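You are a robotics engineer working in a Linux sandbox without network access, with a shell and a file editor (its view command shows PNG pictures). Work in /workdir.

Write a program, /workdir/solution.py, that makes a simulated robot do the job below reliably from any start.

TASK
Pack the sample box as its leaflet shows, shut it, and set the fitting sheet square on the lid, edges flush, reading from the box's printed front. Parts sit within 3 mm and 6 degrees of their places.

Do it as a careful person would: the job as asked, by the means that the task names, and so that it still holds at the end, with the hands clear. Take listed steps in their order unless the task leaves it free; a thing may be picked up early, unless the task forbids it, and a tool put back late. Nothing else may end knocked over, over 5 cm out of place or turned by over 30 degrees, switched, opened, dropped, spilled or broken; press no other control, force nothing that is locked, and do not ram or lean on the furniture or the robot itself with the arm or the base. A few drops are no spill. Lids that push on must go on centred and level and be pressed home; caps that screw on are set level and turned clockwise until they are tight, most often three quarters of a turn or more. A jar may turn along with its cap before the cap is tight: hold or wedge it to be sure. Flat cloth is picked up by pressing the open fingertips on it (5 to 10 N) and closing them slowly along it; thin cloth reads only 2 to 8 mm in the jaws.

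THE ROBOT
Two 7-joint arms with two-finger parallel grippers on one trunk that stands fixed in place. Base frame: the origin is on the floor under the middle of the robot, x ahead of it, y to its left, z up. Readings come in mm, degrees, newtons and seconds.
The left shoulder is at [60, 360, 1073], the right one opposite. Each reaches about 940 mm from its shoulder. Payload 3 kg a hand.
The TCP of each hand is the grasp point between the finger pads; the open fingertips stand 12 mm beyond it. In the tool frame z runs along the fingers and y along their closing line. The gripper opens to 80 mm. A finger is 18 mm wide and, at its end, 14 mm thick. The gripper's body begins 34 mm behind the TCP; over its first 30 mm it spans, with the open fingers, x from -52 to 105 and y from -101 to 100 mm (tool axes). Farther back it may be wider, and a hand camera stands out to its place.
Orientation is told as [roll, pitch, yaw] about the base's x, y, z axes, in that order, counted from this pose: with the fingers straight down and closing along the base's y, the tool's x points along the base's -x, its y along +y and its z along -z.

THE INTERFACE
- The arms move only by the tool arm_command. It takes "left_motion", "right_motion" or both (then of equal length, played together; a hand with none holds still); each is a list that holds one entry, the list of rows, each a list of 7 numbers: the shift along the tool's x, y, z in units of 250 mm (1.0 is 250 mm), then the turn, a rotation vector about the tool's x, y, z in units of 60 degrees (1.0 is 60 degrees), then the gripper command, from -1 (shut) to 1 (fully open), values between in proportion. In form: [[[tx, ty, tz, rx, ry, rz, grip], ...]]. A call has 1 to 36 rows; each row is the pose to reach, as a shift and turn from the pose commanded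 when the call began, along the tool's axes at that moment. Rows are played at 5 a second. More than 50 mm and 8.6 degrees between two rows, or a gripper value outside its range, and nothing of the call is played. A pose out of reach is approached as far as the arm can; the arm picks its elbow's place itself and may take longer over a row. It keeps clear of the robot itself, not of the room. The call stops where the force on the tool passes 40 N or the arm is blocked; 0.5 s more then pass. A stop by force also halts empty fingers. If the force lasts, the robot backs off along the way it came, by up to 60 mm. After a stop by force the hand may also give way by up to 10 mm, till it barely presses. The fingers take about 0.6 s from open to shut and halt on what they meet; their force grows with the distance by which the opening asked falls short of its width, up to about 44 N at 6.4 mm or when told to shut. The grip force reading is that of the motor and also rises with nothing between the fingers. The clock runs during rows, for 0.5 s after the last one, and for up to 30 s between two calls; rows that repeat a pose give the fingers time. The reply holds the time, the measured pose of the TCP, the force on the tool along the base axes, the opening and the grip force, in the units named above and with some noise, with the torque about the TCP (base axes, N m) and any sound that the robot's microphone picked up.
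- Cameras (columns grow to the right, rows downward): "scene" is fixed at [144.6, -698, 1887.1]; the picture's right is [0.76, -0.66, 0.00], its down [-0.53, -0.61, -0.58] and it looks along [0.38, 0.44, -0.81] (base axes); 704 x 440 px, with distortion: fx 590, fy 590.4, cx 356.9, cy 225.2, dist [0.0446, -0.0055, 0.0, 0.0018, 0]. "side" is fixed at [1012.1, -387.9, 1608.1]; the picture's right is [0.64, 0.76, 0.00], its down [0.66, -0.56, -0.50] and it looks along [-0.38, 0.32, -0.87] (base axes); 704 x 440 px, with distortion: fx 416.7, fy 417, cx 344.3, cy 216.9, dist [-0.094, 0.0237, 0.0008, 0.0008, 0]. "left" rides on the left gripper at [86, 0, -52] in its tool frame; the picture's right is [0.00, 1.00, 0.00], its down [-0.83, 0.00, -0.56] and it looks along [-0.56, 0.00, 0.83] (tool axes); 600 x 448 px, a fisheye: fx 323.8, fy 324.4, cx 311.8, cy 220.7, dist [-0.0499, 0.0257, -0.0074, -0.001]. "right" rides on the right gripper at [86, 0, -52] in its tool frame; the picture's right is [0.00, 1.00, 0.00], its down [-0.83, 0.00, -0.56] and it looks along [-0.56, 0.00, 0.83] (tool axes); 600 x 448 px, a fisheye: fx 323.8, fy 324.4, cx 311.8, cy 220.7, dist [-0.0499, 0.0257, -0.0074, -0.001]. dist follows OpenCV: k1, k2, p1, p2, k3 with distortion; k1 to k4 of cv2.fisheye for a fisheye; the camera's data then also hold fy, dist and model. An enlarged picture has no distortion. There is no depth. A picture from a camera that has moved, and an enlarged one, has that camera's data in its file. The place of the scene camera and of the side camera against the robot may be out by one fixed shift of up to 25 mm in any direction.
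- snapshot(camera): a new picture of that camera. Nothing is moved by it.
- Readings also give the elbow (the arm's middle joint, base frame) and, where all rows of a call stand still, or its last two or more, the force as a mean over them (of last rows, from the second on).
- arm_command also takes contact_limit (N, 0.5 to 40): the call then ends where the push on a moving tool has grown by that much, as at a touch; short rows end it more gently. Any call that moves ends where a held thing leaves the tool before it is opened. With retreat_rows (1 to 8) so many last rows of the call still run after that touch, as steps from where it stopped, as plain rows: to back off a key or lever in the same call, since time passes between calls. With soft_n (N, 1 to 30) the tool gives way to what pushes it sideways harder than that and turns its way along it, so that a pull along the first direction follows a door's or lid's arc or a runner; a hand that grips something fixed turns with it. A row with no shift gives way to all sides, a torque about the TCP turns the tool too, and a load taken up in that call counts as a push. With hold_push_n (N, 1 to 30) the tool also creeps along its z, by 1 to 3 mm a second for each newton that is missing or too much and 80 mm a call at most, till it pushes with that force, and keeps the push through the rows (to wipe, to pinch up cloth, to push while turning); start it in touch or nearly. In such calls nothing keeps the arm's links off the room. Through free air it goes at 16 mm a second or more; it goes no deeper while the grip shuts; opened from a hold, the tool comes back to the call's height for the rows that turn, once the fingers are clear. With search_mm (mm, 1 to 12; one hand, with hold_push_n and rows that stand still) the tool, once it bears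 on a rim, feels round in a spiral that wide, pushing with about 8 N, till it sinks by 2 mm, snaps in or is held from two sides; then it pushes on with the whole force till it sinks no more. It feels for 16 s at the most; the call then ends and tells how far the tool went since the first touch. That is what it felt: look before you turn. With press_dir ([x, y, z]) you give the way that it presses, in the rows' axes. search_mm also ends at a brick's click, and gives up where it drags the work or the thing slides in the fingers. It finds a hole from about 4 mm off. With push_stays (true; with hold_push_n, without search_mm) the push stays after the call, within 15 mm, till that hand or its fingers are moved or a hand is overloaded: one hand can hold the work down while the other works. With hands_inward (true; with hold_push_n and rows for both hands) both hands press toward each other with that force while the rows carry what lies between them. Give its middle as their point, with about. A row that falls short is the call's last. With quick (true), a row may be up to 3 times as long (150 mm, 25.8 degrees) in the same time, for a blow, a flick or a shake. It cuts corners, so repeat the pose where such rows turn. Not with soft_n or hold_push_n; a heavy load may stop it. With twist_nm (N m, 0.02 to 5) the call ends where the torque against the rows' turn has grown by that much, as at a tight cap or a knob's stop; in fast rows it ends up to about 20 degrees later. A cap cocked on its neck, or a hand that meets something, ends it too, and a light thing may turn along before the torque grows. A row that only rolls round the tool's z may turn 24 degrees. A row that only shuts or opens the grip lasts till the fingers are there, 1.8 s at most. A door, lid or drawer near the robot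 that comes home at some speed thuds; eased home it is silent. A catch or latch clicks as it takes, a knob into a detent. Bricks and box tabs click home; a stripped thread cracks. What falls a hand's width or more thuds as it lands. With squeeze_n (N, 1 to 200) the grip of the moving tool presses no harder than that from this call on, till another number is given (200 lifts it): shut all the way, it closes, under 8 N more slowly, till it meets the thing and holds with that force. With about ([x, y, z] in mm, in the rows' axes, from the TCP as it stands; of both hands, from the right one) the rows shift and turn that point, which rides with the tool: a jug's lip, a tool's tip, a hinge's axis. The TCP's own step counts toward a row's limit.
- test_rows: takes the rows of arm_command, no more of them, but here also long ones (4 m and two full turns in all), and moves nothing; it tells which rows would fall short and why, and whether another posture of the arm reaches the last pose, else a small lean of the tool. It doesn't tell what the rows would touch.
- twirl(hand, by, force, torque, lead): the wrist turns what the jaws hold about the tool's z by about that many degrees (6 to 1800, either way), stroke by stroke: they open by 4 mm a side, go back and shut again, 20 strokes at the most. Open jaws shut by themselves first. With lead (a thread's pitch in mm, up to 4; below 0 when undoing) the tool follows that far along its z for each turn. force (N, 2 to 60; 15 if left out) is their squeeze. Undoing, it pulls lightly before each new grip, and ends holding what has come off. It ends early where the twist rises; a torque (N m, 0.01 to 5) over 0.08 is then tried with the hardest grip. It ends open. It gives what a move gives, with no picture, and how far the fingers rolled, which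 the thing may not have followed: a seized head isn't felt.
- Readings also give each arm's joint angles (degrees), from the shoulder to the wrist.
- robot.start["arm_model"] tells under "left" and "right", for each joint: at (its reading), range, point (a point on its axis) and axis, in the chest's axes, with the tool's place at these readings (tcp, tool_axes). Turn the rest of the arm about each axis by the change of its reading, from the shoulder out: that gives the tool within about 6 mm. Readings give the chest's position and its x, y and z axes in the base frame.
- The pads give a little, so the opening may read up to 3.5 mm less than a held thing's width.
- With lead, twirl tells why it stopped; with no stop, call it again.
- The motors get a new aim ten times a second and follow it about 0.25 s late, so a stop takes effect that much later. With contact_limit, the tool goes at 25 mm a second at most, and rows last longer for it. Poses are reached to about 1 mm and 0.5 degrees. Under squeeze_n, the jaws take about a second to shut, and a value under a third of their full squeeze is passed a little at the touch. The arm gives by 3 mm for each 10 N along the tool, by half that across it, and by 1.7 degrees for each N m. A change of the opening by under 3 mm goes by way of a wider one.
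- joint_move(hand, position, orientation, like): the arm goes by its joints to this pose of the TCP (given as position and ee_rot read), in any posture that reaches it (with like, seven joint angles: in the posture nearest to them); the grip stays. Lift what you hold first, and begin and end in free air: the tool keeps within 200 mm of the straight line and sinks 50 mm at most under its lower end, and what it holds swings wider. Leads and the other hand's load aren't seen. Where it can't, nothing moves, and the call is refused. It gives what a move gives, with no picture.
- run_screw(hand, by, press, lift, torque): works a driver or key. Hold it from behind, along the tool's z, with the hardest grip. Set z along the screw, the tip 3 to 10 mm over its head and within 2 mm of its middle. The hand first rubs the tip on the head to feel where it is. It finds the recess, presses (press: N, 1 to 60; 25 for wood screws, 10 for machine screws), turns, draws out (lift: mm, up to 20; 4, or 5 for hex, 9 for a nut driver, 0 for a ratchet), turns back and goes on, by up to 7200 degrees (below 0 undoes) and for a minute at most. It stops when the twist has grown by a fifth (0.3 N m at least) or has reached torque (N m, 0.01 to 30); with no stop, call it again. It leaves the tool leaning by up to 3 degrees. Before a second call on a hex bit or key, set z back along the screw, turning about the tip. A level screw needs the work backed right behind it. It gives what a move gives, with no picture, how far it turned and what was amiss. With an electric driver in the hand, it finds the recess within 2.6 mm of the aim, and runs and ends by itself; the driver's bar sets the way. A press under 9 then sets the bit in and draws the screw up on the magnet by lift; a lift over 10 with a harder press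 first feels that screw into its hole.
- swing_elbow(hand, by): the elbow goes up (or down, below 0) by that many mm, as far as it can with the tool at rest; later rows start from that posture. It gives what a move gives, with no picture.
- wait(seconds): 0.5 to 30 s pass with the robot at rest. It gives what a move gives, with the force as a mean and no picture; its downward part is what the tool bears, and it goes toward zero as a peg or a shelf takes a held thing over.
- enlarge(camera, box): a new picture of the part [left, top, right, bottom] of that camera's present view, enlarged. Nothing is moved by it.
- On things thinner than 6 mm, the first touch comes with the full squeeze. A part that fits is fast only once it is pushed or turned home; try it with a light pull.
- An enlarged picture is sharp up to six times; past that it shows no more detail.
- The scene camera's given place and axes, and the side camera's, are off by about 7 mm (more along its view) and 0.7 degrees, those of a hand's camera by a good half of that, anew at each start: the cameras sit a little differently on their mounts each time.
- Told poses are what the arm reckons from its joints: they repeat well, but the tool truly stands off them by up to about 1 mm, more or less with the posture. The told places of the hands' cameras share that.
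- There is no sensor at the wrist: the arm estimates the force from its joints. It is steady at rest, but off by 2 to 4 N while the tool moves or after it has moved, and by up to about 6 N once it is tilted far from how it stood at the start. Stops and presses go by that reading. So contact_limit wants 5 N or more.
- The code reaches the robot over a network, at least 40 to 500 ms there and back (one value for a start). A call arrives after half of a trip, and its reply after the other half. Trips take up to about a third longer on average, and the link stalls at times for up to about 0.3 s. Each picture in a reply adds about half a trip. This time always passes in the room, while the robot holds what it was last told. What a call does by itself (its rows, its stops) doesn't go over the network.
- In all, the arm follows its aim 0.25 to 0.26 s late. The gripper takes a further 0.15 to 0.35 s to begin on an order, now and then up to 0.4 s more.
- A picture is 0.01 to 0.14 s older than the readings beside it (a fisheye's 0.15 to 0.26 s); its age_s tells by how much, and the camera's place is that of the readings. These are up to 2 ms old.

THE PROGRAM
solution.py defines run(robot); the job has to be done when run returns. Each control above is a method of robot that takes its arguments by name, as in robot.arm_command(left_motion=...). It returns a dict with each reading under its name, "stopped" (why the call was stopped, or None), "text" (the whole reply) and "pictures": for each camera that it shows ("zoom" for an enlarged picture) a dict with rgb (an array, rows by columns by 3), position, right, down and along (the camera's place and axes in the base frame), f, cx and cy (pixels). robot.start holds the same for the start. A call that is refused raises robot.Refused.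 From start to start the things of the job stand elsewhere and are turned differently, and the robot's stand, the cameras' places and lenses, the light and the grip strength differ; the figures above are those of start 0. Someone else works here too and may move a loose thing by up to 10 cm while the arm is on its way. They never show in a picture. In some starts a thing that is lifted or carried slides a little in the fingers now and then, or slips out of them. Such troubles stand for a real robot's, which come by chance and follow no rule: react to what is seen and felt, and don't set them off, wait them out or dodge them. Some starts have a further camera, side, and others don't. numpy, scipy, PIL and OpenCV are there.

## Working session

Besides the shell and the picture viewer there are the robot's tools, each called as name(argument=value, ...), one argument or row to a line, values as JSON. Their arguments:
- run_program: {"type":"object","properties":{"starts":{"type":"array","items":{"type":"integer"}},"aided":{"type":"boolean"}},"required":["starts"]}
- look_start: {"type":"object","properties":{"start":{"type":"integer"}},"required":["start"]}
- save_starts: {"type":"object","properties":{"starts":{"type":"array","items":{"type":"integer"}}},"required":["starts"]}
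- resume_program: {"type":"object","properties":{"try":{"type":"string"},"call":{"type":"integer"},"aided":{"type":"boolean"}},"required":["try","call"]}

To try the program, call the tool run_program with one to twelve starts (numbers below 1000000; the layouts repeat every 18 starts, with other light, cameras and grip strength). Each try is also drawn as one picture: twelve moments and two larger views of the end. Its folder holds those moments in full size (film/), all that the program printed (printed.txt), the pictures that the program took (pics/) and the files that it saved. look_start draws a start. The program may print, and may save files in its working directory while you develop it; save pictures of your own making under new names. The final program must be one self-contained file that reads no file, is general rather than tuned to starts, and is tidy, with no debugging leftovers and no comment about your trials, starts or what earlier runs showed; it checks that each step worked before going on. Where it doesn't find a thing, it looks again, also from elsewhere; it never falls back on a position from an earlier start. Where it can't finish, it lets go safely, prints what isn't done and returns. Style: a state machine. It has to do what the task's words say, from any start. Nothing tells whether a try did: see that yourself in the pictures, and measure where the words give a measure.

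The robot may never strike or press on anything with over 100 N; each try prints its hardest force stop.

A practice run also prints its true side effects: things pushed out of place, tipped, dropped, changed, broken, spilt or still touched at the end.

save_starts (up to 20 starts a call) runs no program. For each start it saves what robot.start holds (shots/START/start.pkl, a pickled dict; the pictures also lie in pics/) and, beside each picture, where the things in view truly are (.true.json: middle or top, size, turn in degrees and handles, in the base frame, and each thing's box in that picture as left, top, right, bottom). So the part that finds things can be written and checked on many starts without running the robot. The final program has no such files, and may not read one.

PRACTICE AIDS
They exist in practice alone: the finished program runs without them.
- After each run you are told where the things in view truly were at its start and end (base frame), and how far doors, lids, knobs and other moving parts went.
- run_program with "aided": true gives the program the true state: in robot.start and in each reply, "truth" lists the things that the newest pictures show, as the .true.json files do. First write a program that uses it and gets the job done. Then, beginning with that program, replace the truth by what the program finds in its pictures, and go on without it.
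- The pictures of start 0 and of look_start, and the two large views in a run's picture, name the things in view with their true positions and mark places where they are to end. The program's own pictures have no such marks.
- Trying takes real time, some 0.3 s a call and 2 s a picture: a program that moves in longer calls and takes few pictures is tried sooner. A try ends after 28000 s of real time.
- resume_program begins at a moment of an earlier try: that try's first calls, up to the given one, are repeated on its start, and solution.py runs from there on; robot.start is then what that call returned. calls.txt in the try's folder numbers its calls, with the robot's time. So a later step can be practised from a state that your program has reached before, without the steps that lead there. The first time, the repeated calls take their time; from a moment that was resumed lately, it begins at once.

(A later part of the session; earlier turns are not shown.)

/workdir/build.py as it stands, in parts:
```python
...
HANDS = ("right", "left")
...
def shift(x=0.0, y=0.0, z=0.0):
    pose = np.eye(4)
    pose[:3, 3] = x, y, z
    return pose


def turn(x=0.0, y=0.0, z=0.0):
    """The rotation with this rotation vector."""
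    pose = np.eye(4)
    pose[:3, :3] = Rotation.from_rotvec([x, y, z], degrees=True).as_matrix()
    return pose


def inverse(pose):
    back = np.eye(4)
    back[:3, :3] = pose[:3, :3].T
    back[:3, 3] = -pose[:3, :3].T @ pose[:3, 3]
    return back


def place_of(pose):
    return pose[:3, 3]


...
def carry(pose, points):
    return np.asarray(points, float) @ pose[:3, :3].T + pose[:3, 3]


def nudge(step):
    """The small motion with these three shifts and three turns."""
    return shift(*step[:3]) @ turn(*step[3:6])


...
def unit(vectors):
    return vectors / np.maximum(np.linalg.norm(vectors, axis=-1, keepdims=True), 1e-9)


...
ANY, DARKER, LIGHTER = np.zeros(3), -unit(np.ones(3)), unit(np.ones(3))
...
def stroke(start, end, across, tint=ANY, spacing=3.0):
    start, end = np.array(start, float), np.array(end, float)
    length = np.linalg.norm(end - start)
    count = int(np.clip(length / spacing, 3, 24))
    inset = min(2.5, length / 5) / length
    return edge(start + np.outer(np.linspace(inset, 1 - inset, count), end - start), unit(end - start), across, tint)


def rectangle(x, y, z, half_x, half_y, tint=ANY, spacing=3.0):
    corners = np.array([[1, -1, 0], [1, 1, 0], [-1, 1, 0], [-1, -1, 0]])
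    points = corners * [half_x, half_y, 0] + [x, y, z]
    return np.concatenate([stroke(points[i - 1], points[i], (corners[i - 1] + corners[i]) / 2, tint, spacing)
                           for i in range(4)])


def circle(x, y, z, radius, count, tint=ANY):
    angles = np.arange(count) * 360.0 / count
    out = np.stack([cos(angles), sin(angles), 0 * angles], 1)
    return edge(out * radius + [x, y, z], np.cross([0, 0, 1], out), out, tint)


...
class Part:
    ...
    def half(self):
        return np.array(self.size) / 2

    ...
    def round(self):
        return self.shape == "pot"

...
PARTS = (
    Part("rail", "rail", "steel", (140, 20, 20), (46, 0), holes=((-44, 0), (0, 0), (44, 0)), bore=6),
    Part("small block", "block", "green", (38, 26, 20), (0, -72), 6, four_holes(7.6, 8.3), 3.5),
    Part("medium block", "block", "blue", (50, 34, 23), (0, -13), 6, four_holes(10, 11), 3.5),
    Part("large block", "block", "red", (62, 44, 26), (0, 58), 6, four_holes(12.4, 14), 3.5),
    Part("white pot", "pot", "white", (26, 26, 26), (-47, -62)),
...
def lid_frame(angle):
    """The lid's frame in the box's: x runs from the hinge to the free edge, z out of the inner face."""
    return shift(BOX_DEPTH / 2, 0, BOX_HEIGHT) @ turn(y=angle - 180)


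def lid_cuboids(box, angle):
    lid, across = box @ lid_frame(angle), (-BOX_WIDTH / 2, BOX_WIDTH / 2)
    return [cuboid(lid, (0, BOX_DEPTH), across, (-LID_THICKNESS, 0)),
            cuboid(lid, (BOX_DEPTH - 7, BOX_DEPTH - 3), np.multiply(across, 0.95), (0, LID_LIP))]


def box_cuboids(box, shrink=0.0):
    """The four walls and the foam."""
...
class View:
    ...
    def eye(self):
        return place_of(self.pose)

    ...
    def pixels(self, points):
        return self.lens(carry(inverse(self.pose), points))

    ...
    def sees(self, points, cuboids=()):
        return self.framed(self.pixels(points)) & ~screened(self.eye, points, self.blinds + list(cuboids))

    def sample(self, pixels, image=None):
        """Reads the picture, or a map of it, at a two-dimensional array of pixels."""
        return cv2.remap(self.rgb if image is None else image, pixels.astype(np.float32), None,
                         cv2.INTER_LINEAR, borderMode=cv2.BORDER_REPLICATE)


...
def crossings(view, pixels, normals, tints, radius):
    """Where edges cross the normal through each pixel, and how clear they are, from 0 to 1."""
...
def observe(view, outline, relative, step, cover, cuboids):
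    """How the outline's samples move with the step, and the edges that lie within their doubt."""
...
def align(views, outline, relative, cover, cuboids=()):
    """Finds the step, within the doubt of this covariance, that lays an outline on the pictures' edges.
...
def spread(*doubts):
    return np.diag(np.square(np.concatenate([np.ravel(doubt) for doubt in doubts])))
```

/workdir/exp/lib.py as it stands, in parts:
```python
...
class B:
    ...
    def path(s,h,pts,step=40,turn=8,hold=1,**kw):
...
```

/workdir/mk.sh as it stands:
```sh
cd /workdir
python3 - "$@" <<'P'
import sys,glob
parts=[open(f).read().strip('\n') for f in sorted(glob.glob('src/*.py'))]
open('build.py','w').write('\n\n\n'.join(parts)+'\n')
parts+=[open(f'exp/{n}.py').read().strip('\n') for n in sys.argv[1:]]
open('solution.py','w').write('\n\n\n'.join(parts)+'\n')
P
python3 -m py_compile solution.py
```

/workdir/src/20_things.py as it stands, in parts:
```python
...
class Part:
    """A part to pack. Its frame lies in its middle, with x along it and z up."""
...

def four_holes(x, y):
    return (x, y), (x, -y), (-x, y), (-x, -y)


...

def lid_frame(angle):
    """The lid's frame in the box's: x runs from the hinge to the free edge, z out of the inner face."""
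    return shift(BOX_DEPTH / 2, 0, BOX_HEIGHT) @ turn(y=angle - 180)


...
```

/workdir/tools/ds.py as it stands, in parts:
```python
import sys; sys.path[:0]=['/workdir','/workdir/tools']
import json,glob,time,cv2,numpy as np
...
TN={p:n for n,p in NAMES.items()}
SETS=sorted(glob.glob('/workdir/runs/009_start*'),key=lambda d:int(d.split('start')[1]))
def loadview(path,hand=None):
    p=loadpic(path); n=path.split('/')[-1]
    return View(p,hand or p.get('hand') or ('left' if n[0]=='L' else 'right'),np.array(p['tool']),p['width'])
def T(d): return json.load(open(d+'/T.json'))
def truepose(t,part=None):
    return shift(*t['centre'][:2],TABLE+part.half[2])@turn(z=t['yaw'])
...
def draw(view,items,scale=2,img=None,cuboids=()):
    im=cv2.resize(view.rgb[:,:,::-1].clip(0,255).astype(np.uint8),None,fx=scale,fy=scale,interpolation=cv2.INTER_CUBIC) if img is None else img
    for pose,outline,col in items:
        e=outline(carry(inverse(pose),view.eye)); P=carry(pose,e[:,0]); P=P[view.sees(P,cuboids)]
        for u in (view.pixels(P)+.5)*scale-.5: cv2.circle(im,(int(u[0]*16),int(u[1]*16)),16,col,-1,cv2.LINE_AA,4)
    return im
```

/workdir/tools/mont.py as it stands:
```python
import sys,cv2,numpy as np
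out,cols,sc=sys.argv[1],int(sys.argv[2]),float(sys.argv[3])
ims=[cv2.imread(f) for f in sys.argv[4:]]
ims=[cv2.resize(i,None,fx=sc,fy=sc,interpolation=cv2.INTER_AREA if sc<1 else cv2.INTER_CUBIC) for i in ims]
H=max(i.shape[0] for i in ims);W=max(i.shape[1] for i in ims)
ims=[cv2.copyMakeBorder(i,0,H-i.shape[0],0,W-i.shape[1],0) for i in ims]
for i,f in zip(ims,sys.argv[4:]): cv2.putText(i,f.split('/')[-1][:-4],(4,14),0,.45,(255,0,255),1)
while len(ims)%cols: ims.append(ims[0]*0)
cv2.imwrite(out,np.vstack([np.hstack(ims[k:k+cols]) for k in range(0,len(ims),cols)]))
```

```bash
cd /workdir; cat > /tmp/t2.py <<'E'
import sys; sys.path.insert(0,'/workdir/tools')
from ds import *
import pickle
cal=pickle.load(open('/tmp/cal.pkl','rb'))
def cv(d,n):
    v=loadview(f'{d}/{n}'); k=6*HANDS.index(v.hand); s=cal[d]
    v.pose=v.told@nudge(s[k:k+6]); return v
def cz(d,n):
    v=loadview(f'{d}/{n}','right'); s=cal[d]; r=loadview(f'{d}/R0'); mount=inverse(r.tool)@r.told
    cam=v.tool@mount; v.pose=cam@nudge(s[:6])@inverse(cam)@v.told; return v
if __name__=='__main__':
  tiles={p:[] for p in PARTS}
  for d in SETS:
    Tt=T(d)
    for i in range(4):
        v=cz(d,f'Z{i}')
        p=min((p for p in PARTS if TN[p] in Tt),key=lambda p:np.linalg.norm(v.pixels(place_of(truepose(Tt[TN[p]],p)))-300))
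        P=truepose(Tt[TN[p]],p)
        f=align([v],p.outline,lambda v,st:inverse(v.pose)@P@shift(st[0],st[1])@turn(z=st[2]),spread([2,2,2]))
        print(d[-2:],p.name,f.step.round(2),f.matched,round(f.share,2),end=' | ')
        if f.share<.5: continue
        P=P@shift(*f.step[:2])@turn(z=f.step[2])
        hx=p.half[0]+4; hy=p.half[1]+4
        U,V=np.meshgrid(np.arange(-hx,hx+.01,.125),np.arange(-hy,hy+.01,.125))
        tiles[p].append(v.sample(v.pixels(carry(P,np.stack([U,V,0*U+p.half[2]],-1)))))
    print()
  im=np.zeros((900,1500,3),np.uint8); x=y=0
  for p in PARTS:
    if not tiles[p]: continue
    m=np.mean(tiles[p],0); m=(m+m[::-1,::-1])/2
    if p.shape in('rail','block'):
        g=m.mean(2); hx=p.half[0]+4; hy=p.half[1]+4
        inner=g[48:-48,int((4+p.cap+1.5)*8):-int((4+p.cap+1.5)*8)]; mask=(inner<(np.median(inner)+inner.min())/2).astype(np.uint8)
        n,_,st,c=cv2.connectedComponentsWithStats(mask)
        print(p.name,len(tiles[p]),[(round(c[i][0]/8+5.5+p.cap-hx,1),round(c[i][1]/8+6-hy,1),round(2*np.sqrt(st[i,4]/np.pi)/8,1)) for i in range(1,n)])
        row=m[int(hy*8)+(56 if p.shape=='rail' else 0)]; gr=np.linalg.norm(np.gradient(row,axis=0),axis=1); print('  x edges',[round(i/8-hx,2) for i in range(1,len(gr)-1) if gr[i]>gr[i-1] and gr[i]>=gr[i+1] and gr[i]>3])
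        for xx in (p.half[0]-3,p.half[0]/5):
            col=m[:,int((hx+xx)*8)]; gr=np.linalg.norm(np.gradient(col,axis=0),axis=1); print('  y edges',[round(i/8-hy,2) for i in range(1,len(gr)-1) if gr[i]>gr[i-1] and gr[i]>=gr[i+1] and gr[i]>3])
    if x+m.shape[1]>1500: x=0;y+=430 if y else 240
    im[y:y+m.shape[0],x:x+m.shape[1]]=m[:im.shape[0]-y,:,::-1]; x+=m.shape[1]+5
  cv2.imwrite('/tmp/a.png',im)
E
rm -f /tmp/a.png; python3 /tmp/t2.py 2>&1 | sed 's/np.float64//g'
```

```text
t1 rail [-0.54 -1.37  0.57] 59 0.69 | t1 small block [1.65 1.58 0.2 ] 59 0.55 | t1 large block [-0.21 -0.48 -0.31] 62 0.39 | t1 white pot [ 1.51 -0.88  0.  ] 47 0.68 | 
t2 rail [-1.72 -0.4  -0.32] 56 0.58 | t2 medium block [0.86 0.27 0.64] 70 0.53 | t2 large block [-0.69 -0.04 -0.49] 74 0.47 | t2 yellow pot [ 0.4  -0.15  0.  ] 45 0.66 | 
t3 rail [ 0.82  0.2  -0.01] 60 0.62 | t3 medium block [ 1.19  1.12 -0.13] 73 0.55 | t3 small block [-0.09 -2.14  0.14] 0 0.0 | t3 white pot [0.14 0.89 0.  ] 47 0.72 | 
t4 rail [ 0.2  -1.33 -0.1 ] 45 0.44 | t4 medium block [1.46 0.81 0.04] 73 0.55 | t4 large block [-0.26 -0.06 -0.93] 70 0.44 | t4 white pot [ 1.02 -1.17  0.  ] 51 0.77 | 
t6 rail [-1.54 -0.89 -0.42] 61 0.64 | t6 large block [0.34 0.7  1.03] 75 0.47 | t6 small block [-1.35 -1.31 -0.21] 59 0.55 | t6 yellow pot [0.01 1.54 0.  ] 49 0.75 | 
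t7 rail [ 0.3  -1.61 -0.14] 50 0.49 | t7 large block [ 2.55  1.48 -0.87] 49 0.31 | t7 orange pack [1.12 0.82 0.4 ] 71 0.95 | t7 white pot [-0.56  1.51  0.  ] 45 0.69 | 
10 rail [-1.7  -1.2   0.09] 57 0.59 | 10 small block [ 0.97  0.17 -0.21] 68 0.63 | 10 orange pack [-0.72 -0.63  0.16] 65 0.87 | 10 yellow pot [-1.78 -0.2   0.  ] 44 0.68 | 
13 rail [ 0.16  1.05 -0.29] 55 0.57 | 13 small block [-1.7  -0.39 -0.58] 69 0.64 | 13 orange pack [-0.35 -1.05  0.17] 67 0.89 | 13 white pot [-0.4  -1.22  0.  ] 48 0.73 | 
16 rail [ 0.4   0.03 -0.47] 59 0.66 | 16 large block [-0.06 -0.3   0.53] 78 0.49 | 16 orange pack [-0.89 -0.23  0.17] 66 0.88 | 16 white pot [-0.36  0.86  0.  ] 48 0.73 | 
17 rail [-0.79  0.01 -0.35] 33 0.46 | 17 orange pack [-0.51 -0.93 -0.01] 66 0.88 | 17 small block [-0.14  0.78  0.47] 75 0.69 | 17 white pot [-1.24 -0.58  0.  ] 50 0.77 | 
rail 7 [((-44.7), (-0.0), (5.7)), ((0.0), (0.0), (5.0)), ((44.7), (0.0), (5.7))]
  x edges [(-71.38), (-70.0), (-66.12), (70.0), (71.25)]
  y edges [(-9.62), (9.0), (9.75)]
  y edges [(-10.0), (10.0)]
small block 5 [((-8.4), (-8.6), (2.6)), ((8.4), (-8.6), (2.6)), ((-8.4), (8.6), (2.6)), ((8.4), (8.6), (2.6))]
  x edges [(-18.88), (-14.25), (-13.5), (13.5), (14.25), (18.88)]
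  y edges [(-12.62), (12.75)]
  y edges [(-12.88), (12.88)]
medium block 3 [((-11.1), (-11.2), (3.3)), ((11.0), (-11.2), (3.3)), ((-11.0), (11.2), (3.3)), ((11.1), (11.2), (3.3))]
  x edges [(-26.25), (-23.5), (-19.5), (-19.0), (-17.88), (-16.62), (16.62), (17.88), (19.0), (19.5), (23.5), (26.25)]
  y edges [(-16.62), (16.75)]
  y edges [(-16.88), (16.88)]
```

View /tmp/a.png

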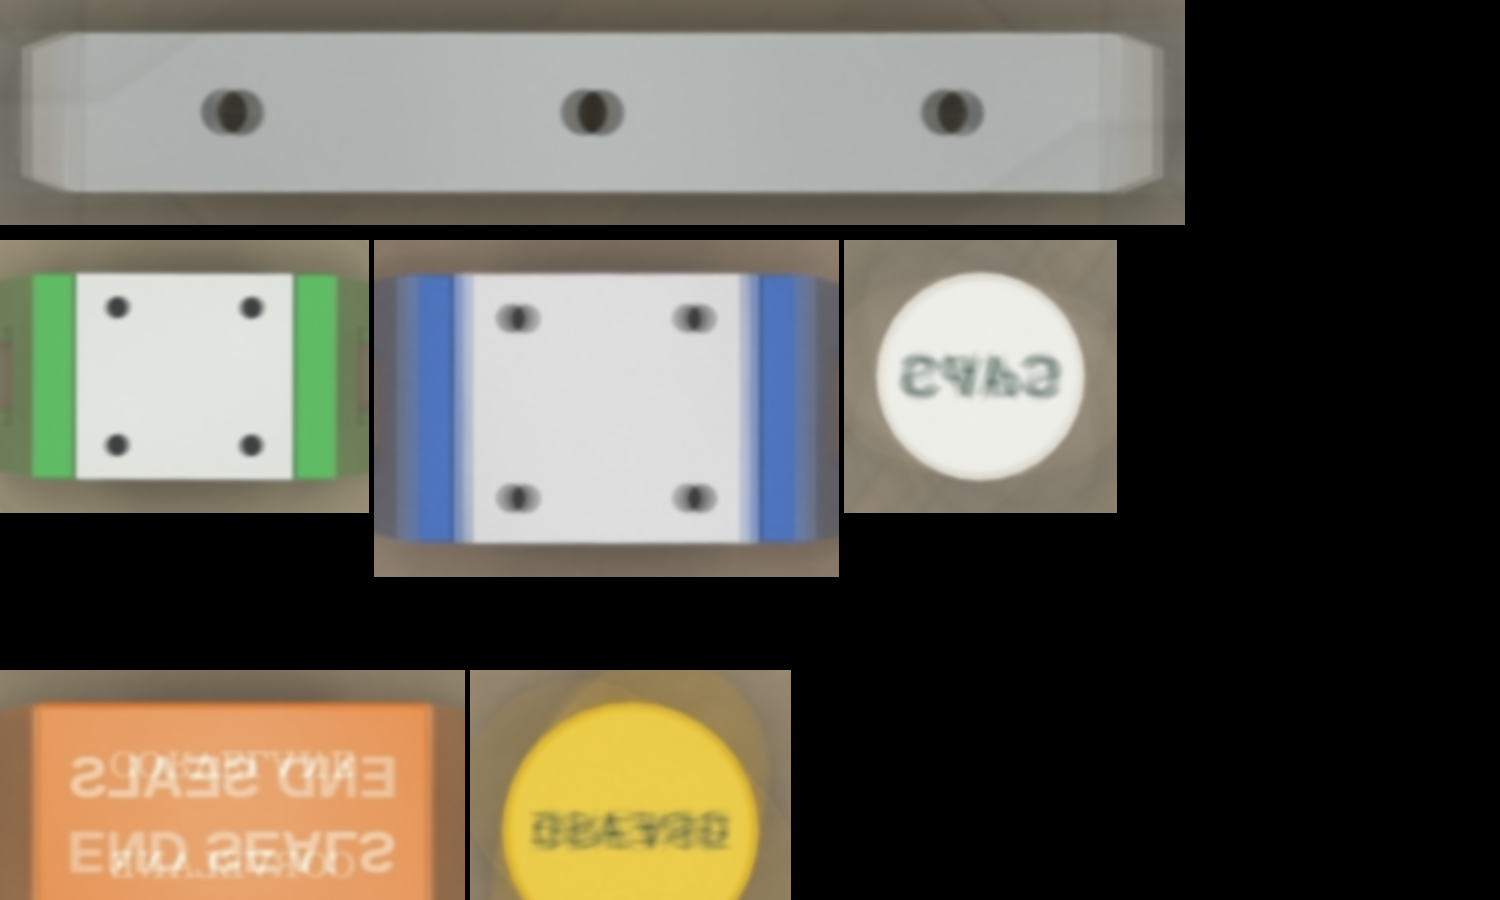

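```bash
cd /workdir; python3 - <<'P'
s=open('src/20_things.py').read()
a=s.index('def four_holes'); b=s.index('def lid_frame')
s=s[:a]+'''def show_block(name, colour, size, pocket):
    length, width, _ = size
    holes = tuple((0.22 * length * x, 0.33 * width * y) for x in (1, -1) for y in (1, -1))
    return Part(name, "block", colour, size, pocket, 0.14 * length, holes, 0.1 * width)


PARTS = (
    Part("rail", "rail", "steel", (140, 20, 20), (46, 0), holes=((-44.8, 0), (0, 0), (44.8, 0)), bore=5.6),
    show_block("small block", "green", (38, 26, 20), (0, -72)),
    show_block("medium block", "blue", (50, 34, 23), (0, -13)),
    show_block("large block", "red", (62, 44, 26), (0, 58)),
    Part("white pot", "pot", "white", (26, 26, 26), (-47, -62)),
    Part("orange pack", "pack", "orange", (50, 28, 24), (-49, 0)),
    Part("yellow pot", "pot", "yellow", (32, 32, 28), (-47, 62)),
)


'''+s[b:]
open('src/20_things.py','w').write(s)
P
sh mk.sh; cat > /tmp/t3.py <<'E'
import sys; sys.path[:0]=['/workdir/tools','/tmp']
from t2 import *
ims=[]
for d in SETS:
    Tt=T(d)
    for i in range(4):
        v=cz(d,f'Z{i}')
        p=min((p for p in PARTS if TN[p] in Tt),key=lambda p:np.linalg.norm(v.pixels(place_of(truepose(Tt[TN[p]],p)))-300))
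        P=truepose(Tt[TN[p]],p)
        f=align([v],p.outline,lambda v,st:inverse(v.pose)@P@shift(*st[:3])@turn(z=st[3]),spread([2,2,1,2]))
        print(d[-2:],p.name[:6],f.step.round(1),round(f.share,2),end=' | ')
        P=P@shift(*f.step[:3])@turn(z=f.step[3])
        if d in SETS[:2]+SETS[6:7]:
            im=draw(v,[(P,p.outline,(255,0,255))],2); 
            ims.append(im[380:820,380:820] if i else im[80:520,380:820])
    print()
cv2.imwrite('/tmp/a.png',np.vstack([np.hstack(ims[k:k+4]) for k in(0,4,8)]))
E
rm -f /tmp/a.png; python3 /tmp/t3.py
```

```text
t1 rail [-1.3 -1.3 -0.1  0.5] 0.77 | t1 small  [ 2.2  1.5 -1.5  0.5] 0.99 | t1 large  [ 0.6 -0.9 -2.3 -0.2] 0.9 | t1 white  [ 1.4 -1.2 -0.6  0. ] 0.67 | 
t2 rail [-0.2 -0.4  0.3 -0.3] 0.71 | t2 medium [ 1.4  0.3 -1.1  0.6] 0.95 | t2 large  [-1.3  0.  -1.2 -0.3] 0.9 | t2 yellow [ 0.5 -0.4 -0.7  0. ] 0.71 | 
t3 rail [-0.4  0.2  0.6 -0. ] 0.75 | t3 medium [ 0.7  1.1 -1.8 -0.1] 0.97 | t3 small  [ 0.8 -2.6  0.1  0. ] 0.0 | t3 white  [ 0.4  0.9 -0.6  0. ] 0.75 | 
t4 rail [ 0.3 -1.4  0.5  0.2] 0.52 | t4 medium [ 0.9  0.8 -1.8  0.1] 0.94 | t4 large  [-1.  -0.1 -1.9 -0.1] 0.91 | t4 white  [ 0.9 -1.4 -0.6  0. ] 0.77 | 
t6 rail [-0.3 -0.9  0.2 -0.4] 0.77 | t6 large  [ 1.   0.9 -1.6  0.2] 0.89 | t6 small  [-1.9 -1.3 -1.3  0.1] 0.95 | t6 yellow [ 0.2  1.7 -0.7  0. ] 0.77 | 
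t7 rail [ 0.3 -1.8  0.9  0. ] 0.55 | t7 large  [ 0.7  1.4 -0.9 -0.2] 0.46 | t7 orange [ 1.5  0.8 -1.4  0.4] 1.0 | t7 white  [-0.3  1.6 -0.7  0. ] 0.69 | 
10 rail [-1.  -1.2 -0.8  0.1] 0.71 | 10 small  [ 1.5  0.2 -1.3 -0.4] 0.98 | 10 orange [-1.  -0.6 -1.6  0.1] 0.87 | 10 yellow [-1.9  0.1 -0.9  0. ] 0.72 | 
13 rail [ 0.9  1.1  0.3 -0.3] 0.59 | 13 small  [-2.3 -0.4 -0.9 -0.4] 0.94 | 13 orange [-0.8 -1.1 -1.4  0.3] 0.96 | 13 white  [-0.7 -1.2 -0.7  0. ] 0.74 | 
16 rail [ 0.4  0.3  1.3 -0.4] 0.63 | 16 large  [-0.7 -0.3 -1.5 -0.2] 0.89 | 16 orange [-1.2 -0.2 -1.4  0.2] 0.89 | 16 white  [-0.1  1.  -0.8  0. ] 0.74 | 
17 rail [ 0.2  0.1 -0.2 -0.1] 0.42 | 17 orange [-1.  -0.9 -2.  -0. ] 0.97 | 17 small  [ 0.3  0.8 -1.2  0.5] 0.96 | 17 white  [-1.4 -0.4 -0.6  0. ] 0.8 | 
```

View /tmp/a.png

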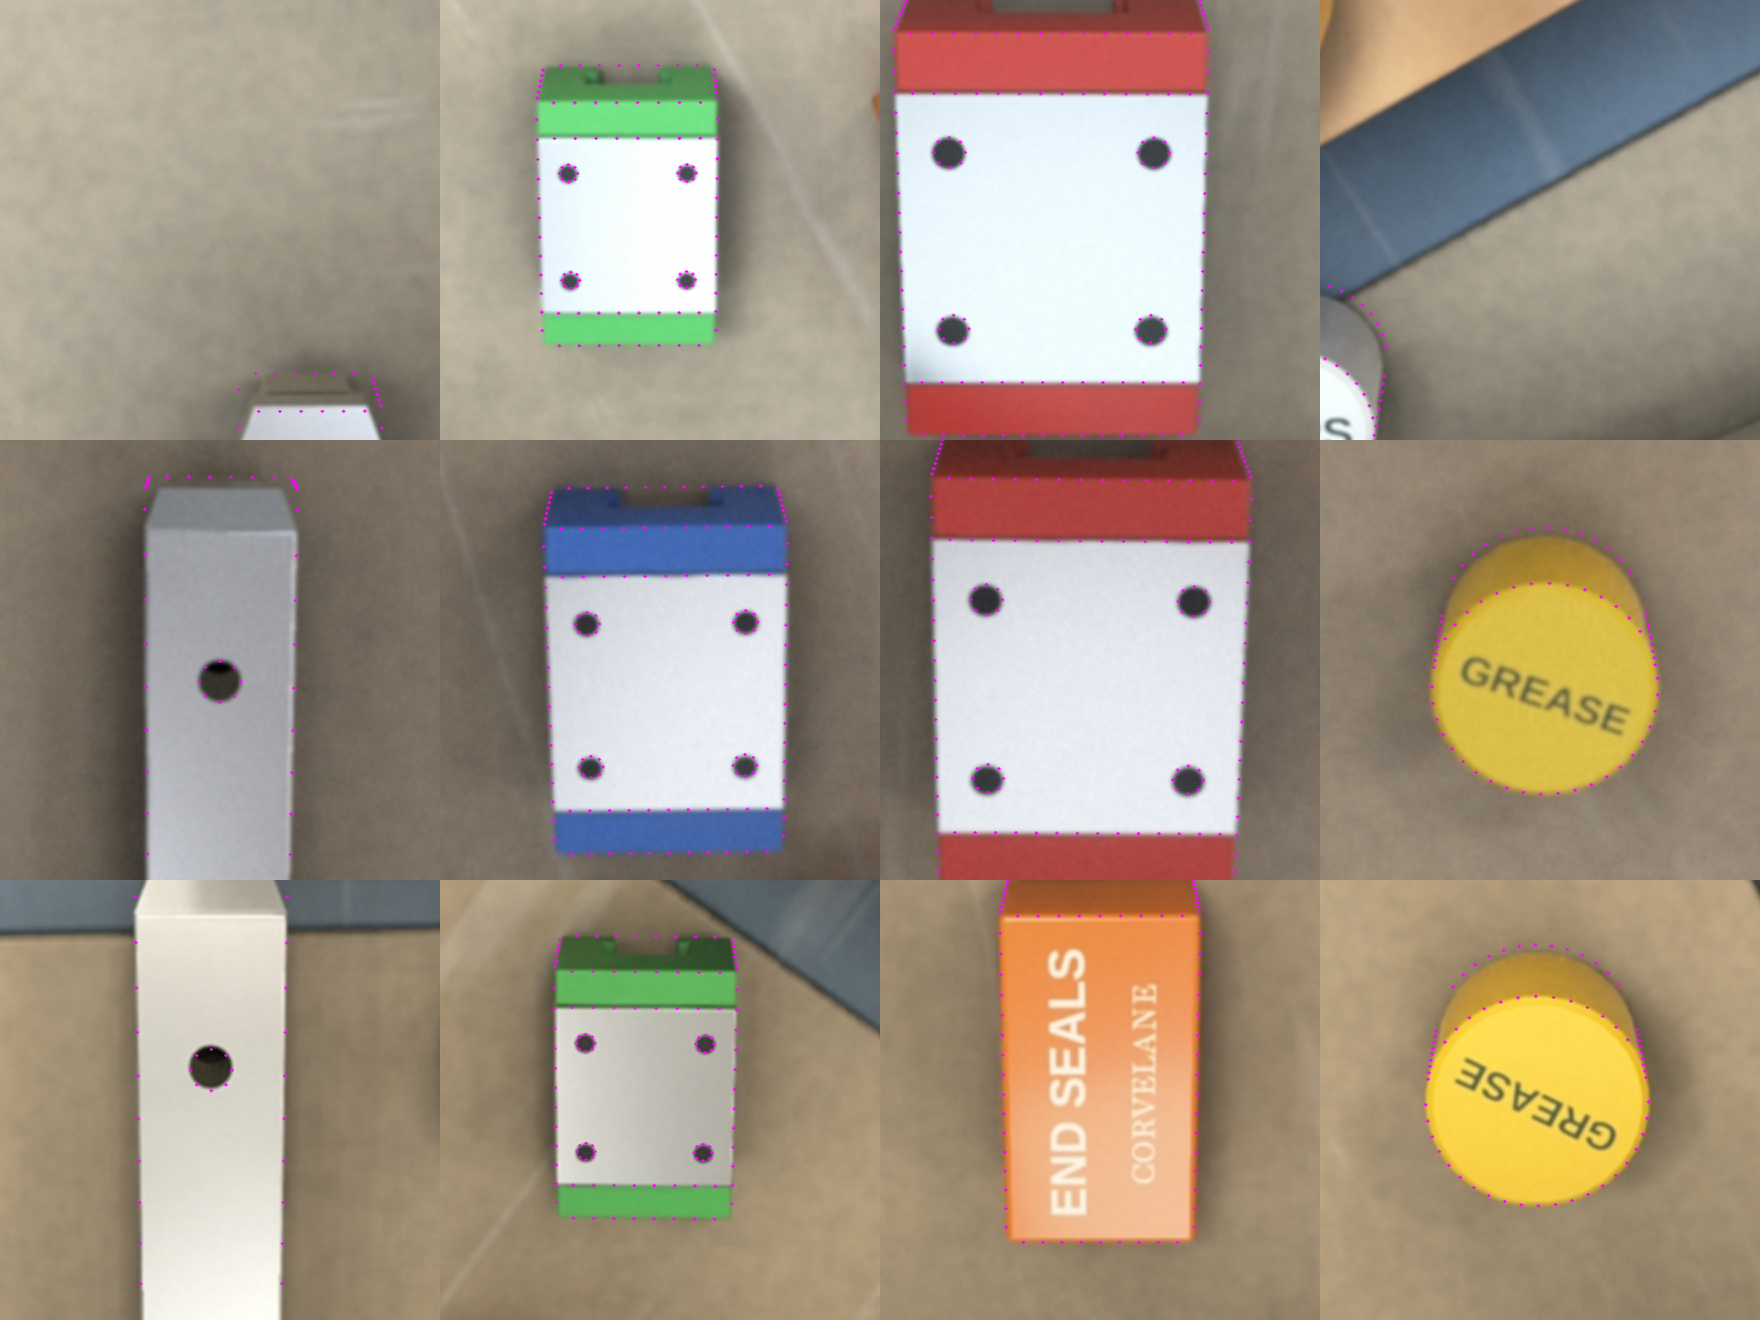

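```bash
cd /workdir; rm -f /tmp/a.png; python3 tools/mont.py /tmp/a.png 3 1 runs/003_start0/{sample_rail,yellow_grease,large_show}.png runs/009_start{1,6,16}/Z0.png
```

```text
(no output)
```

View /tmp/a.png

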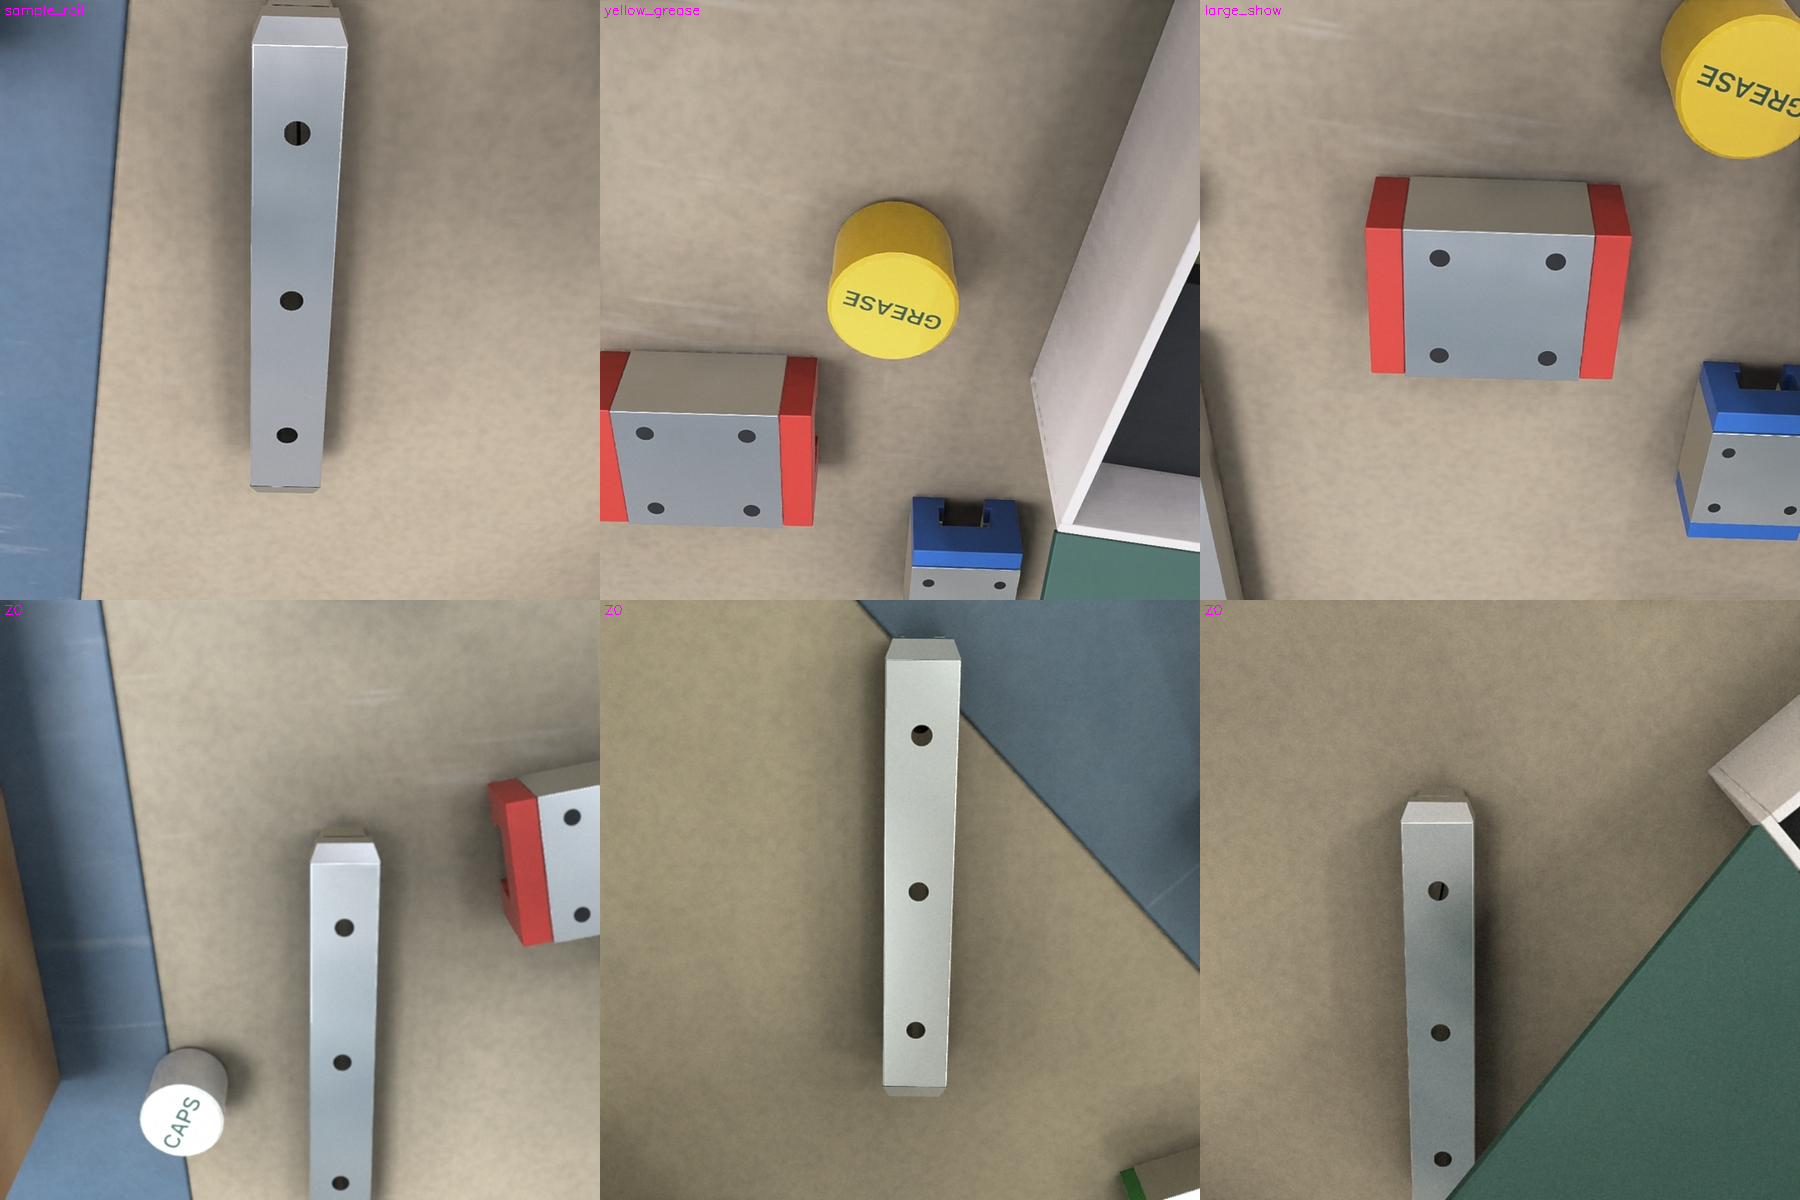

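```bash
cd /workdir; cat > /tmp/t4.py <<'E'
import sys; sys.path[:0]=['/workdir/tools','/tmp']
from t2 import *
def resid(v,P,e,rad=4):
    sl,pl,cl=observe(v,lambda eye:e,lambda v,st:inverse(v.pose)@P@shift(*st),np.zeros(3),np.eye(3)*.3**2,[])
    if not len(pl): return None
    j=(cl*np.exp(-.5*(pl/3)**2)).argmax(1); o=pl[np.arange(len(j)),j]; w=cl[np.arange(len(j)),j]
    return sl[w>.4],o[w>.4]
def rail_out(eye):
    z=10; f=[rectangle(0,0,z,65,10)]+[circle(x,0,z,2.8,12,LIGHTER) for x in(-44.8,0,44.8)]
    return np.concatenate(f)
A={}
def acc(k,r):
    if r is not None and len(r[1]): A.setdefault(k,[]).append(r)
for d in SETS:
    Tt=T(d)
    p=PARTS[0]; v=cz(d,'Z0'); P=truepose(Tt[TN[p]],p)
    f=align([v],rail_out,lambda v,st:inverse(v.pose)@P@shift(*st[:3])@turn(z=st[3]),spread([2,2,1,2]))
    print(f.step.round(2),round(f.share,2))
    if f.share>.7:
        P=P@shift(*f.step[:3])@turn(z=f.step[3])
        if carry(inverse(P),v.eye)[0]<0: P=P@turn(z=180)
        print('   eye',carry(inverse(P),v.eye).round())
        acc('near crease',resid(v,P,stroke((65,-10,10),(65,10,10),(1,0,0))))
        acc('far crease',resid(v,P,stroke((-65,-10,10),(-65,10,10),(1,0,0))))
        acc('near end',resid(v,P,stroke((70,-7,7.5),(70,7,7.5),(1,0,0))))
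        acc('far end',resid(v,P,stroke((-70,-7,7.5),(-70,7,7.5),(1,0,0))))
        acc('taper',resid(v,P,stroke((65,10,10),(70,7.5,7.5),(0,1,0))))
        acc('taper-',resid(v,P,stroke((65,-10,10),(70,-7.5,7.5),(0,1,0))))
for k,r in A.items():
    print(k,[ (round(float(np.median(o/s[:,1 if 'taper' in k else 0])),2)) for s,o in r])
for d in SETS:
    Tt=T(d); v=cz(d,'Z3')
    p=min((p for p in PARTS if TN[p] in Tt),key=lambda p:np.linalg.norm(v.pixels(place_of(truepose(Tt[TN[p]],p)))-300))
    P=truepose(Tt[TN[p]],p); r,h=p.half[0],p.half[2]
    f=align([v],lambda eye:circle(0,0,h,r,40),lambda v,st:inverse(v.pose)@P@shift(*st[:2]),spread([2,2]))
    P=P@shift(*f.step); eye=carry(inverse(P),v.eye); P=P@turn(z=np.degrees(np.arctan2(eye[1],eye[0]))); eye=carry(inverse(P),v.eye)
    o=[]
    for z,rr in((h,r),(-h,r-1)):
        c=circle(0,0,z,rr,72)
        for a in ((0,18,36) if z>0 else (0,11)):
            e=c[np.r_[a-2:a+3,-a-2:-a+3]%72]
            u=v.pixels(carry(P,e[:,0])); n=v.pixels(carry(P,e[:,0]+e[:,2]))-u; sc=np.linalg.norm(n,axis=1)
            pl,cl=crossings(v,u,unit(n),e[:,3],6); j=cl.argmax(1); o.append(round(float(np.median(pl[np.arange(len(j)),j]/sc)+rr),2))
    print(p.name,eye.round(),o)
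E
python3 /tmp/t4.py
```

```text
[-1.21 -1.23  0.25  0.52] 1.0
   eye [143.  13. 254.]
[-0.33 -0.38 -0.13 -0.3 ] 1.0
   eye [ 92.   1. 252.]
[-0.38  0.21  0.75 -0.01] 1.0
   eye [ 87.   1. 253.]
[-0.57 -1.21 -1.24  0.19] 0.96
   eye [110. -18. 259.]
[-0.42 -0.9  -0.14 -0.42] 1.0
   eye [ 87.   7. 254.]
[-0.08 -1.77  0.29  0.16] 1.0
   eye [117. -20. 257.]
[-0.71 -1.18 -0.49  0.15] 0.97
   eye [ 87.   0. 254.]
[ 0.75  1.16  0.57 -0.26] 0.95
   eye [160. -43. 259.]
[ 0.74  0.35  0.93 -0.33] 0.98
   eye [129. -17. 249.]
[ 0.12  0.06 -0.06 -0.18] 0.42
near crease [-0.13, -0.13, -0.08, -0.2, -0.14, -0.04, -0.0, -0.63, -0.05]
near end [0.0, 0.1, 0.09, 0.27, 0.02, -0.01, 0.03, -0.04, -0.1]
taper [0.25, 0.38, 0.37, 0.58, 0.35, 0.33, 0.48, 0.33, 0.33]
taper- [-0.37, -0.32, -0.33, -0.32, -0.31, -0.26, -0.31, -0.28, -0.16]
far crease [0.2, -0.05, 0.23, 0.34, 0.41, 0.2]
far end [0.07, -0.23, -0.0, -0.03]
white pot [127.   0. 254.] [12.93, 12.98, 12.91, 10.96, 11.55]
yellow pot [ 91.   0. 251.] [15.89, 15.99, 15.96, 14.44, 14.88]
white pot [ 88.   0. 253.] [12.94, 13.0, 12.96, 11.53, 11.98]
white pot [ 92.   0. 258.] [12.94, 12.97, 12.94, 11.46, 11.9]
yellow pot [ 88.   0. 256.] [15.95, 15.98, 15.76, 14.56, 14.99]
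white pot [ 88.  -0. 259.] [12.97, 12.97, 12.93, 11.61, 11.95]
yellow pot [ 87.   0. 256.] [15.93, 15.94, 15.73, 14.53, 15.0]
white pot [ 93.  -0. 257.] [12.95, 13.0, 12.97, 11.48, 11.95]
white pot [ 94.   0. 249.] [12.95, 12.97, 12.91, 11.46, 11.92]
white pot [ 93.  -0. 254.] [12.97, 13.0, 12.97, 11.57, 11.97]
```

```bash
cd /workdir; cat > /tmp/t5.py <<'E'
import sys; sys.path[:0]=['/workdir/tools','/tmp']
from t2 import *
S={}
def grid(x,y,z,n=6):
    U,V=np.meshgrid(np.linspace(*x,n),np.linspace(*y,n)); return np.stack([U.ravel(),V.ravel(),0*U.ravel()+z],1)
for d in SETS:
    Tt=T(d); s=cal[d]; B=shift(*s[12:15])@turn(z=s[15]); occ=box_cuboids(B,.7)+lid_cuboids(B,150); refs=[]
    for n in ['R0','R1','R2','R3','R4','R5','R6','L0','L1','L2','L3']:
        v=cv(d,n)
        def col(P,pts,occ=occ):
            W=carry(P,pts); W=W[v.sees(W,occ)]
            return np.median(v.sample(v.pixels(W)[None])[0],0) if len(W)>5 else None
        ref=col(B,grid((-100,250),(-300,170),0,40)); refs.append(ref)
        def add(k,c):
            if c is not None: S.setdefault(k,[]).append(c/ref*[170,152,128])
        for p in PARTS:
            if TN[p] not in Tt: continue
            P=truepose(Tt[TN[p]],p); x,y,z=p.half
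            if p.cap: add(p.colour,col(P,grid((x-p.cap*.6,x-p.cap*.4),(-y*.7,y*.7),z))); add('blocksteel',col(P,grid((-5,5),(-y*.6,y*.6),z)))
            elif p.shape=='rail': add('rail',col(P,grid((10,35),(-5,5),z))); add('rail',col(P,grid((-35,-10),(-5,5),z)))
            else: add(p.colour,col(P,grid((-x*.6,x*.6),(-y*.6,y*.6),z)))
        add('olive',col(B,grid((-10,10),(45,70),25.5),occ[1:])); add('foam',col(B,grid((-15,15),(17,23),34.5)))
        add('lid',col(B@lid_frame(150),grid((20,120),(-80,80),1)))
        t=Tt['fitting sheet']; add('sheet',col(shift(*t['centre'])@turn(z=t['yaw']),grid((-90,90),(-60,60),1)))
        if 'tool block' in Tt:
            t=Tt['tool block']; c=shift(*t['centre']); add('wood',col(c,grid((85,120),(22,25),33))); add('bluetable',col(c,grid((-190,-150),(-60,20),-33)))
        add('floor',col(np.eye(4),grid((300,500),(-500,-300),0)))
        for xx in(-90,0,100,200):
            for yy in(-280,-140,130): add('table',col(B,grid((xx,xx+5),(yy,yy+5),0)))
    print(d[-2:],np.round(refs[:7]).astype(int)[[0,2,3,5]].tolist(),np.round(refs[7:]).astype(int)[[0,2]].tolist())
for k,c in S.items():
    h=cv2.cvtColor(np.float32(c)[None],cv2.COLOR_RGB2HSV)[0]; h[:,0]=(h[:,0]+30)%360-30
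    q=np.percentile(h,[2,10,50,90,98],axis=0); print(f'{k:11s}{len(c):4d} H',q[:,0].round(),'S',q[:,1].round(2),'V',q[:,2].round(),np.median(c,0).round())
E
python3 /tmp/t5.py
```

```text
t1 [[182, 173, 156], [191, 181, 163], [173, 167, 152], [132, 125, 112]] [[174, 160, 141], [152, 140, 123]]
t2 [[125, 114, 101], [119, 109, 96], [115, 105, 92], [117, 106, 94]] [[136, 124, 107], [144, 132, 116]]
t3 [[185, 162, 136], [177, 156, 131], [152, 134, 112], [159, 139, 117]] [[190, 163, 131], [189, 162, 131]]
t4 [[167, 148, 126], [163, 144, 123], [145, 127, 109], [134, 117, 99]] [[159, 147, 130], [158, 147, 129]]
t6 [[151, 141, 114], [152, 141, 115], [151, 141, 115], [150, 140, 114]] [[148, 135, 104], [160, 146, 113]]
t7 [[164, 158, 137], [138, 133, 115], [147, 142, 124], [142, 138, 119]] [[146, 143, 124], [147, 143, 125]]
10 [[167, 147, 119], [169, 149, 119], [155, 136, 110], [166, 147, 118]] [[157, 140, 115], [162, 146, 121]]
13 [[135, 125, 104], [136, 127, 105], [132, 123, 102], [136, 127, 106]] [[144, 129, 104], [125, 112, 90]]
16 [[138, 126, 106], [123, 114, 95], [134, 123, 103], [126, 116, 97]] [[151, 139, 119], [129, 118, 101]]
17 [[166, 152, 121], [156, 144, 115], [162, 150, 120], [157, 145, 115]] [[195, 170, 134], [198, 174, 138]]
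rail        126 H [ 13.  29.  63. 165. 228.] S [0.01 0.02 0.03 0.07 0.14] V [ 96. 145. 164. 253. 293.] [164. 161. 157.]
green        84 H [ 89. 105. 117. 122. 126.] S [0.21 0.26 0.35 0.43 0.46] V [127. 161. 176. 190. 202.] [118. 176. 112.]
blocksteel  251 H [-16.  16.  36. 222. 274.] S [0.   0.01 0.03 0.09 0.13] V [143. 166. 226. 282. 311.] [223. 220. 216.]
blue         80 H [216. 219. 220. 222. 224.] S [0.25 0.36 0.5  0.58 0.64] V [166. 179. 197. 217. 228.] [100. 134. 197.]
red          85 H [ 3.  3.  4.  6. 11.] S [0.31 0.48 0.6  0.66 0.68] V [185. 195. 220. 236. 246.] [220.  94.  86.]
white        83 H [  2.  21.  34. 192. 269.] S [0.01 0.02 0.08 0.1  0.11] V [220. 233. 262. 283. 299.] [262. 254. 247.]
orange      102 H [21. 22. 26. 34. 71.] S [0.09 0.29 0.56 0.67 0.69] V [215. 227. 259. 294. 307.] [258. 179. 113.]
yellow       77 H [44. 44. 47. 53. 58.] S [0.49 0.56 0.66 0.72 0.78] V [177. 227. 257. 282. 298.] [257. 220.  90.]
olive       100 H [68. 68. 69. 69. 70.] S [0.51 0.51 0.52 0.53 0.53] V [103. 124. 137. 149. 159.] [127. 137.  65.]
foam        101 H [ 66.  84. 176. 211. 216.] S [0.01 0.01 0.03 0.07 0.1 ] V [42. 49. 55. 59. 63.] [53. 55. 54.]
lid         101 H [147. 151. 155. 158. 159.] S [0.2  0.23 0.26 0.35 0.38] V [ 90.  93. 105. 117. 126.] [ 78. 105.  94.]
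sheet        91 H [ 18.  23.  32.  54. 175.] S [0.01 0.04 0.08 0.1  0.11] V [206. 217. 249. 272. 281.] [249. 240. 231.]
wood         69 H [27. 28. 29. 30. 30.] S [0.39 0.43 0.49 0.52 0.54] V [135. 146. 160. 176. 181.] [160. 120.  82.]
bluetable    72 H [205. 207. 209. 210. 211.] S [0.16 0.19 0.21 0.22 0.23] V [133. 138. 146. 158. 165.] [116. 131. 146.]
floor        91 H [ 27.  32.  35. 237. 263.] S [0.01 0.04 0.24 0.27 0.3 ] V [101. 121. 167. 191. 211.] [167. 150. 130.]
table       882 H [19. 33. 34. 37. 93.] S [0.04 0.22 0.25 0.26 0.32] V [ 89. 119. 170. 194. 253.] [170. 152. 128.]
```

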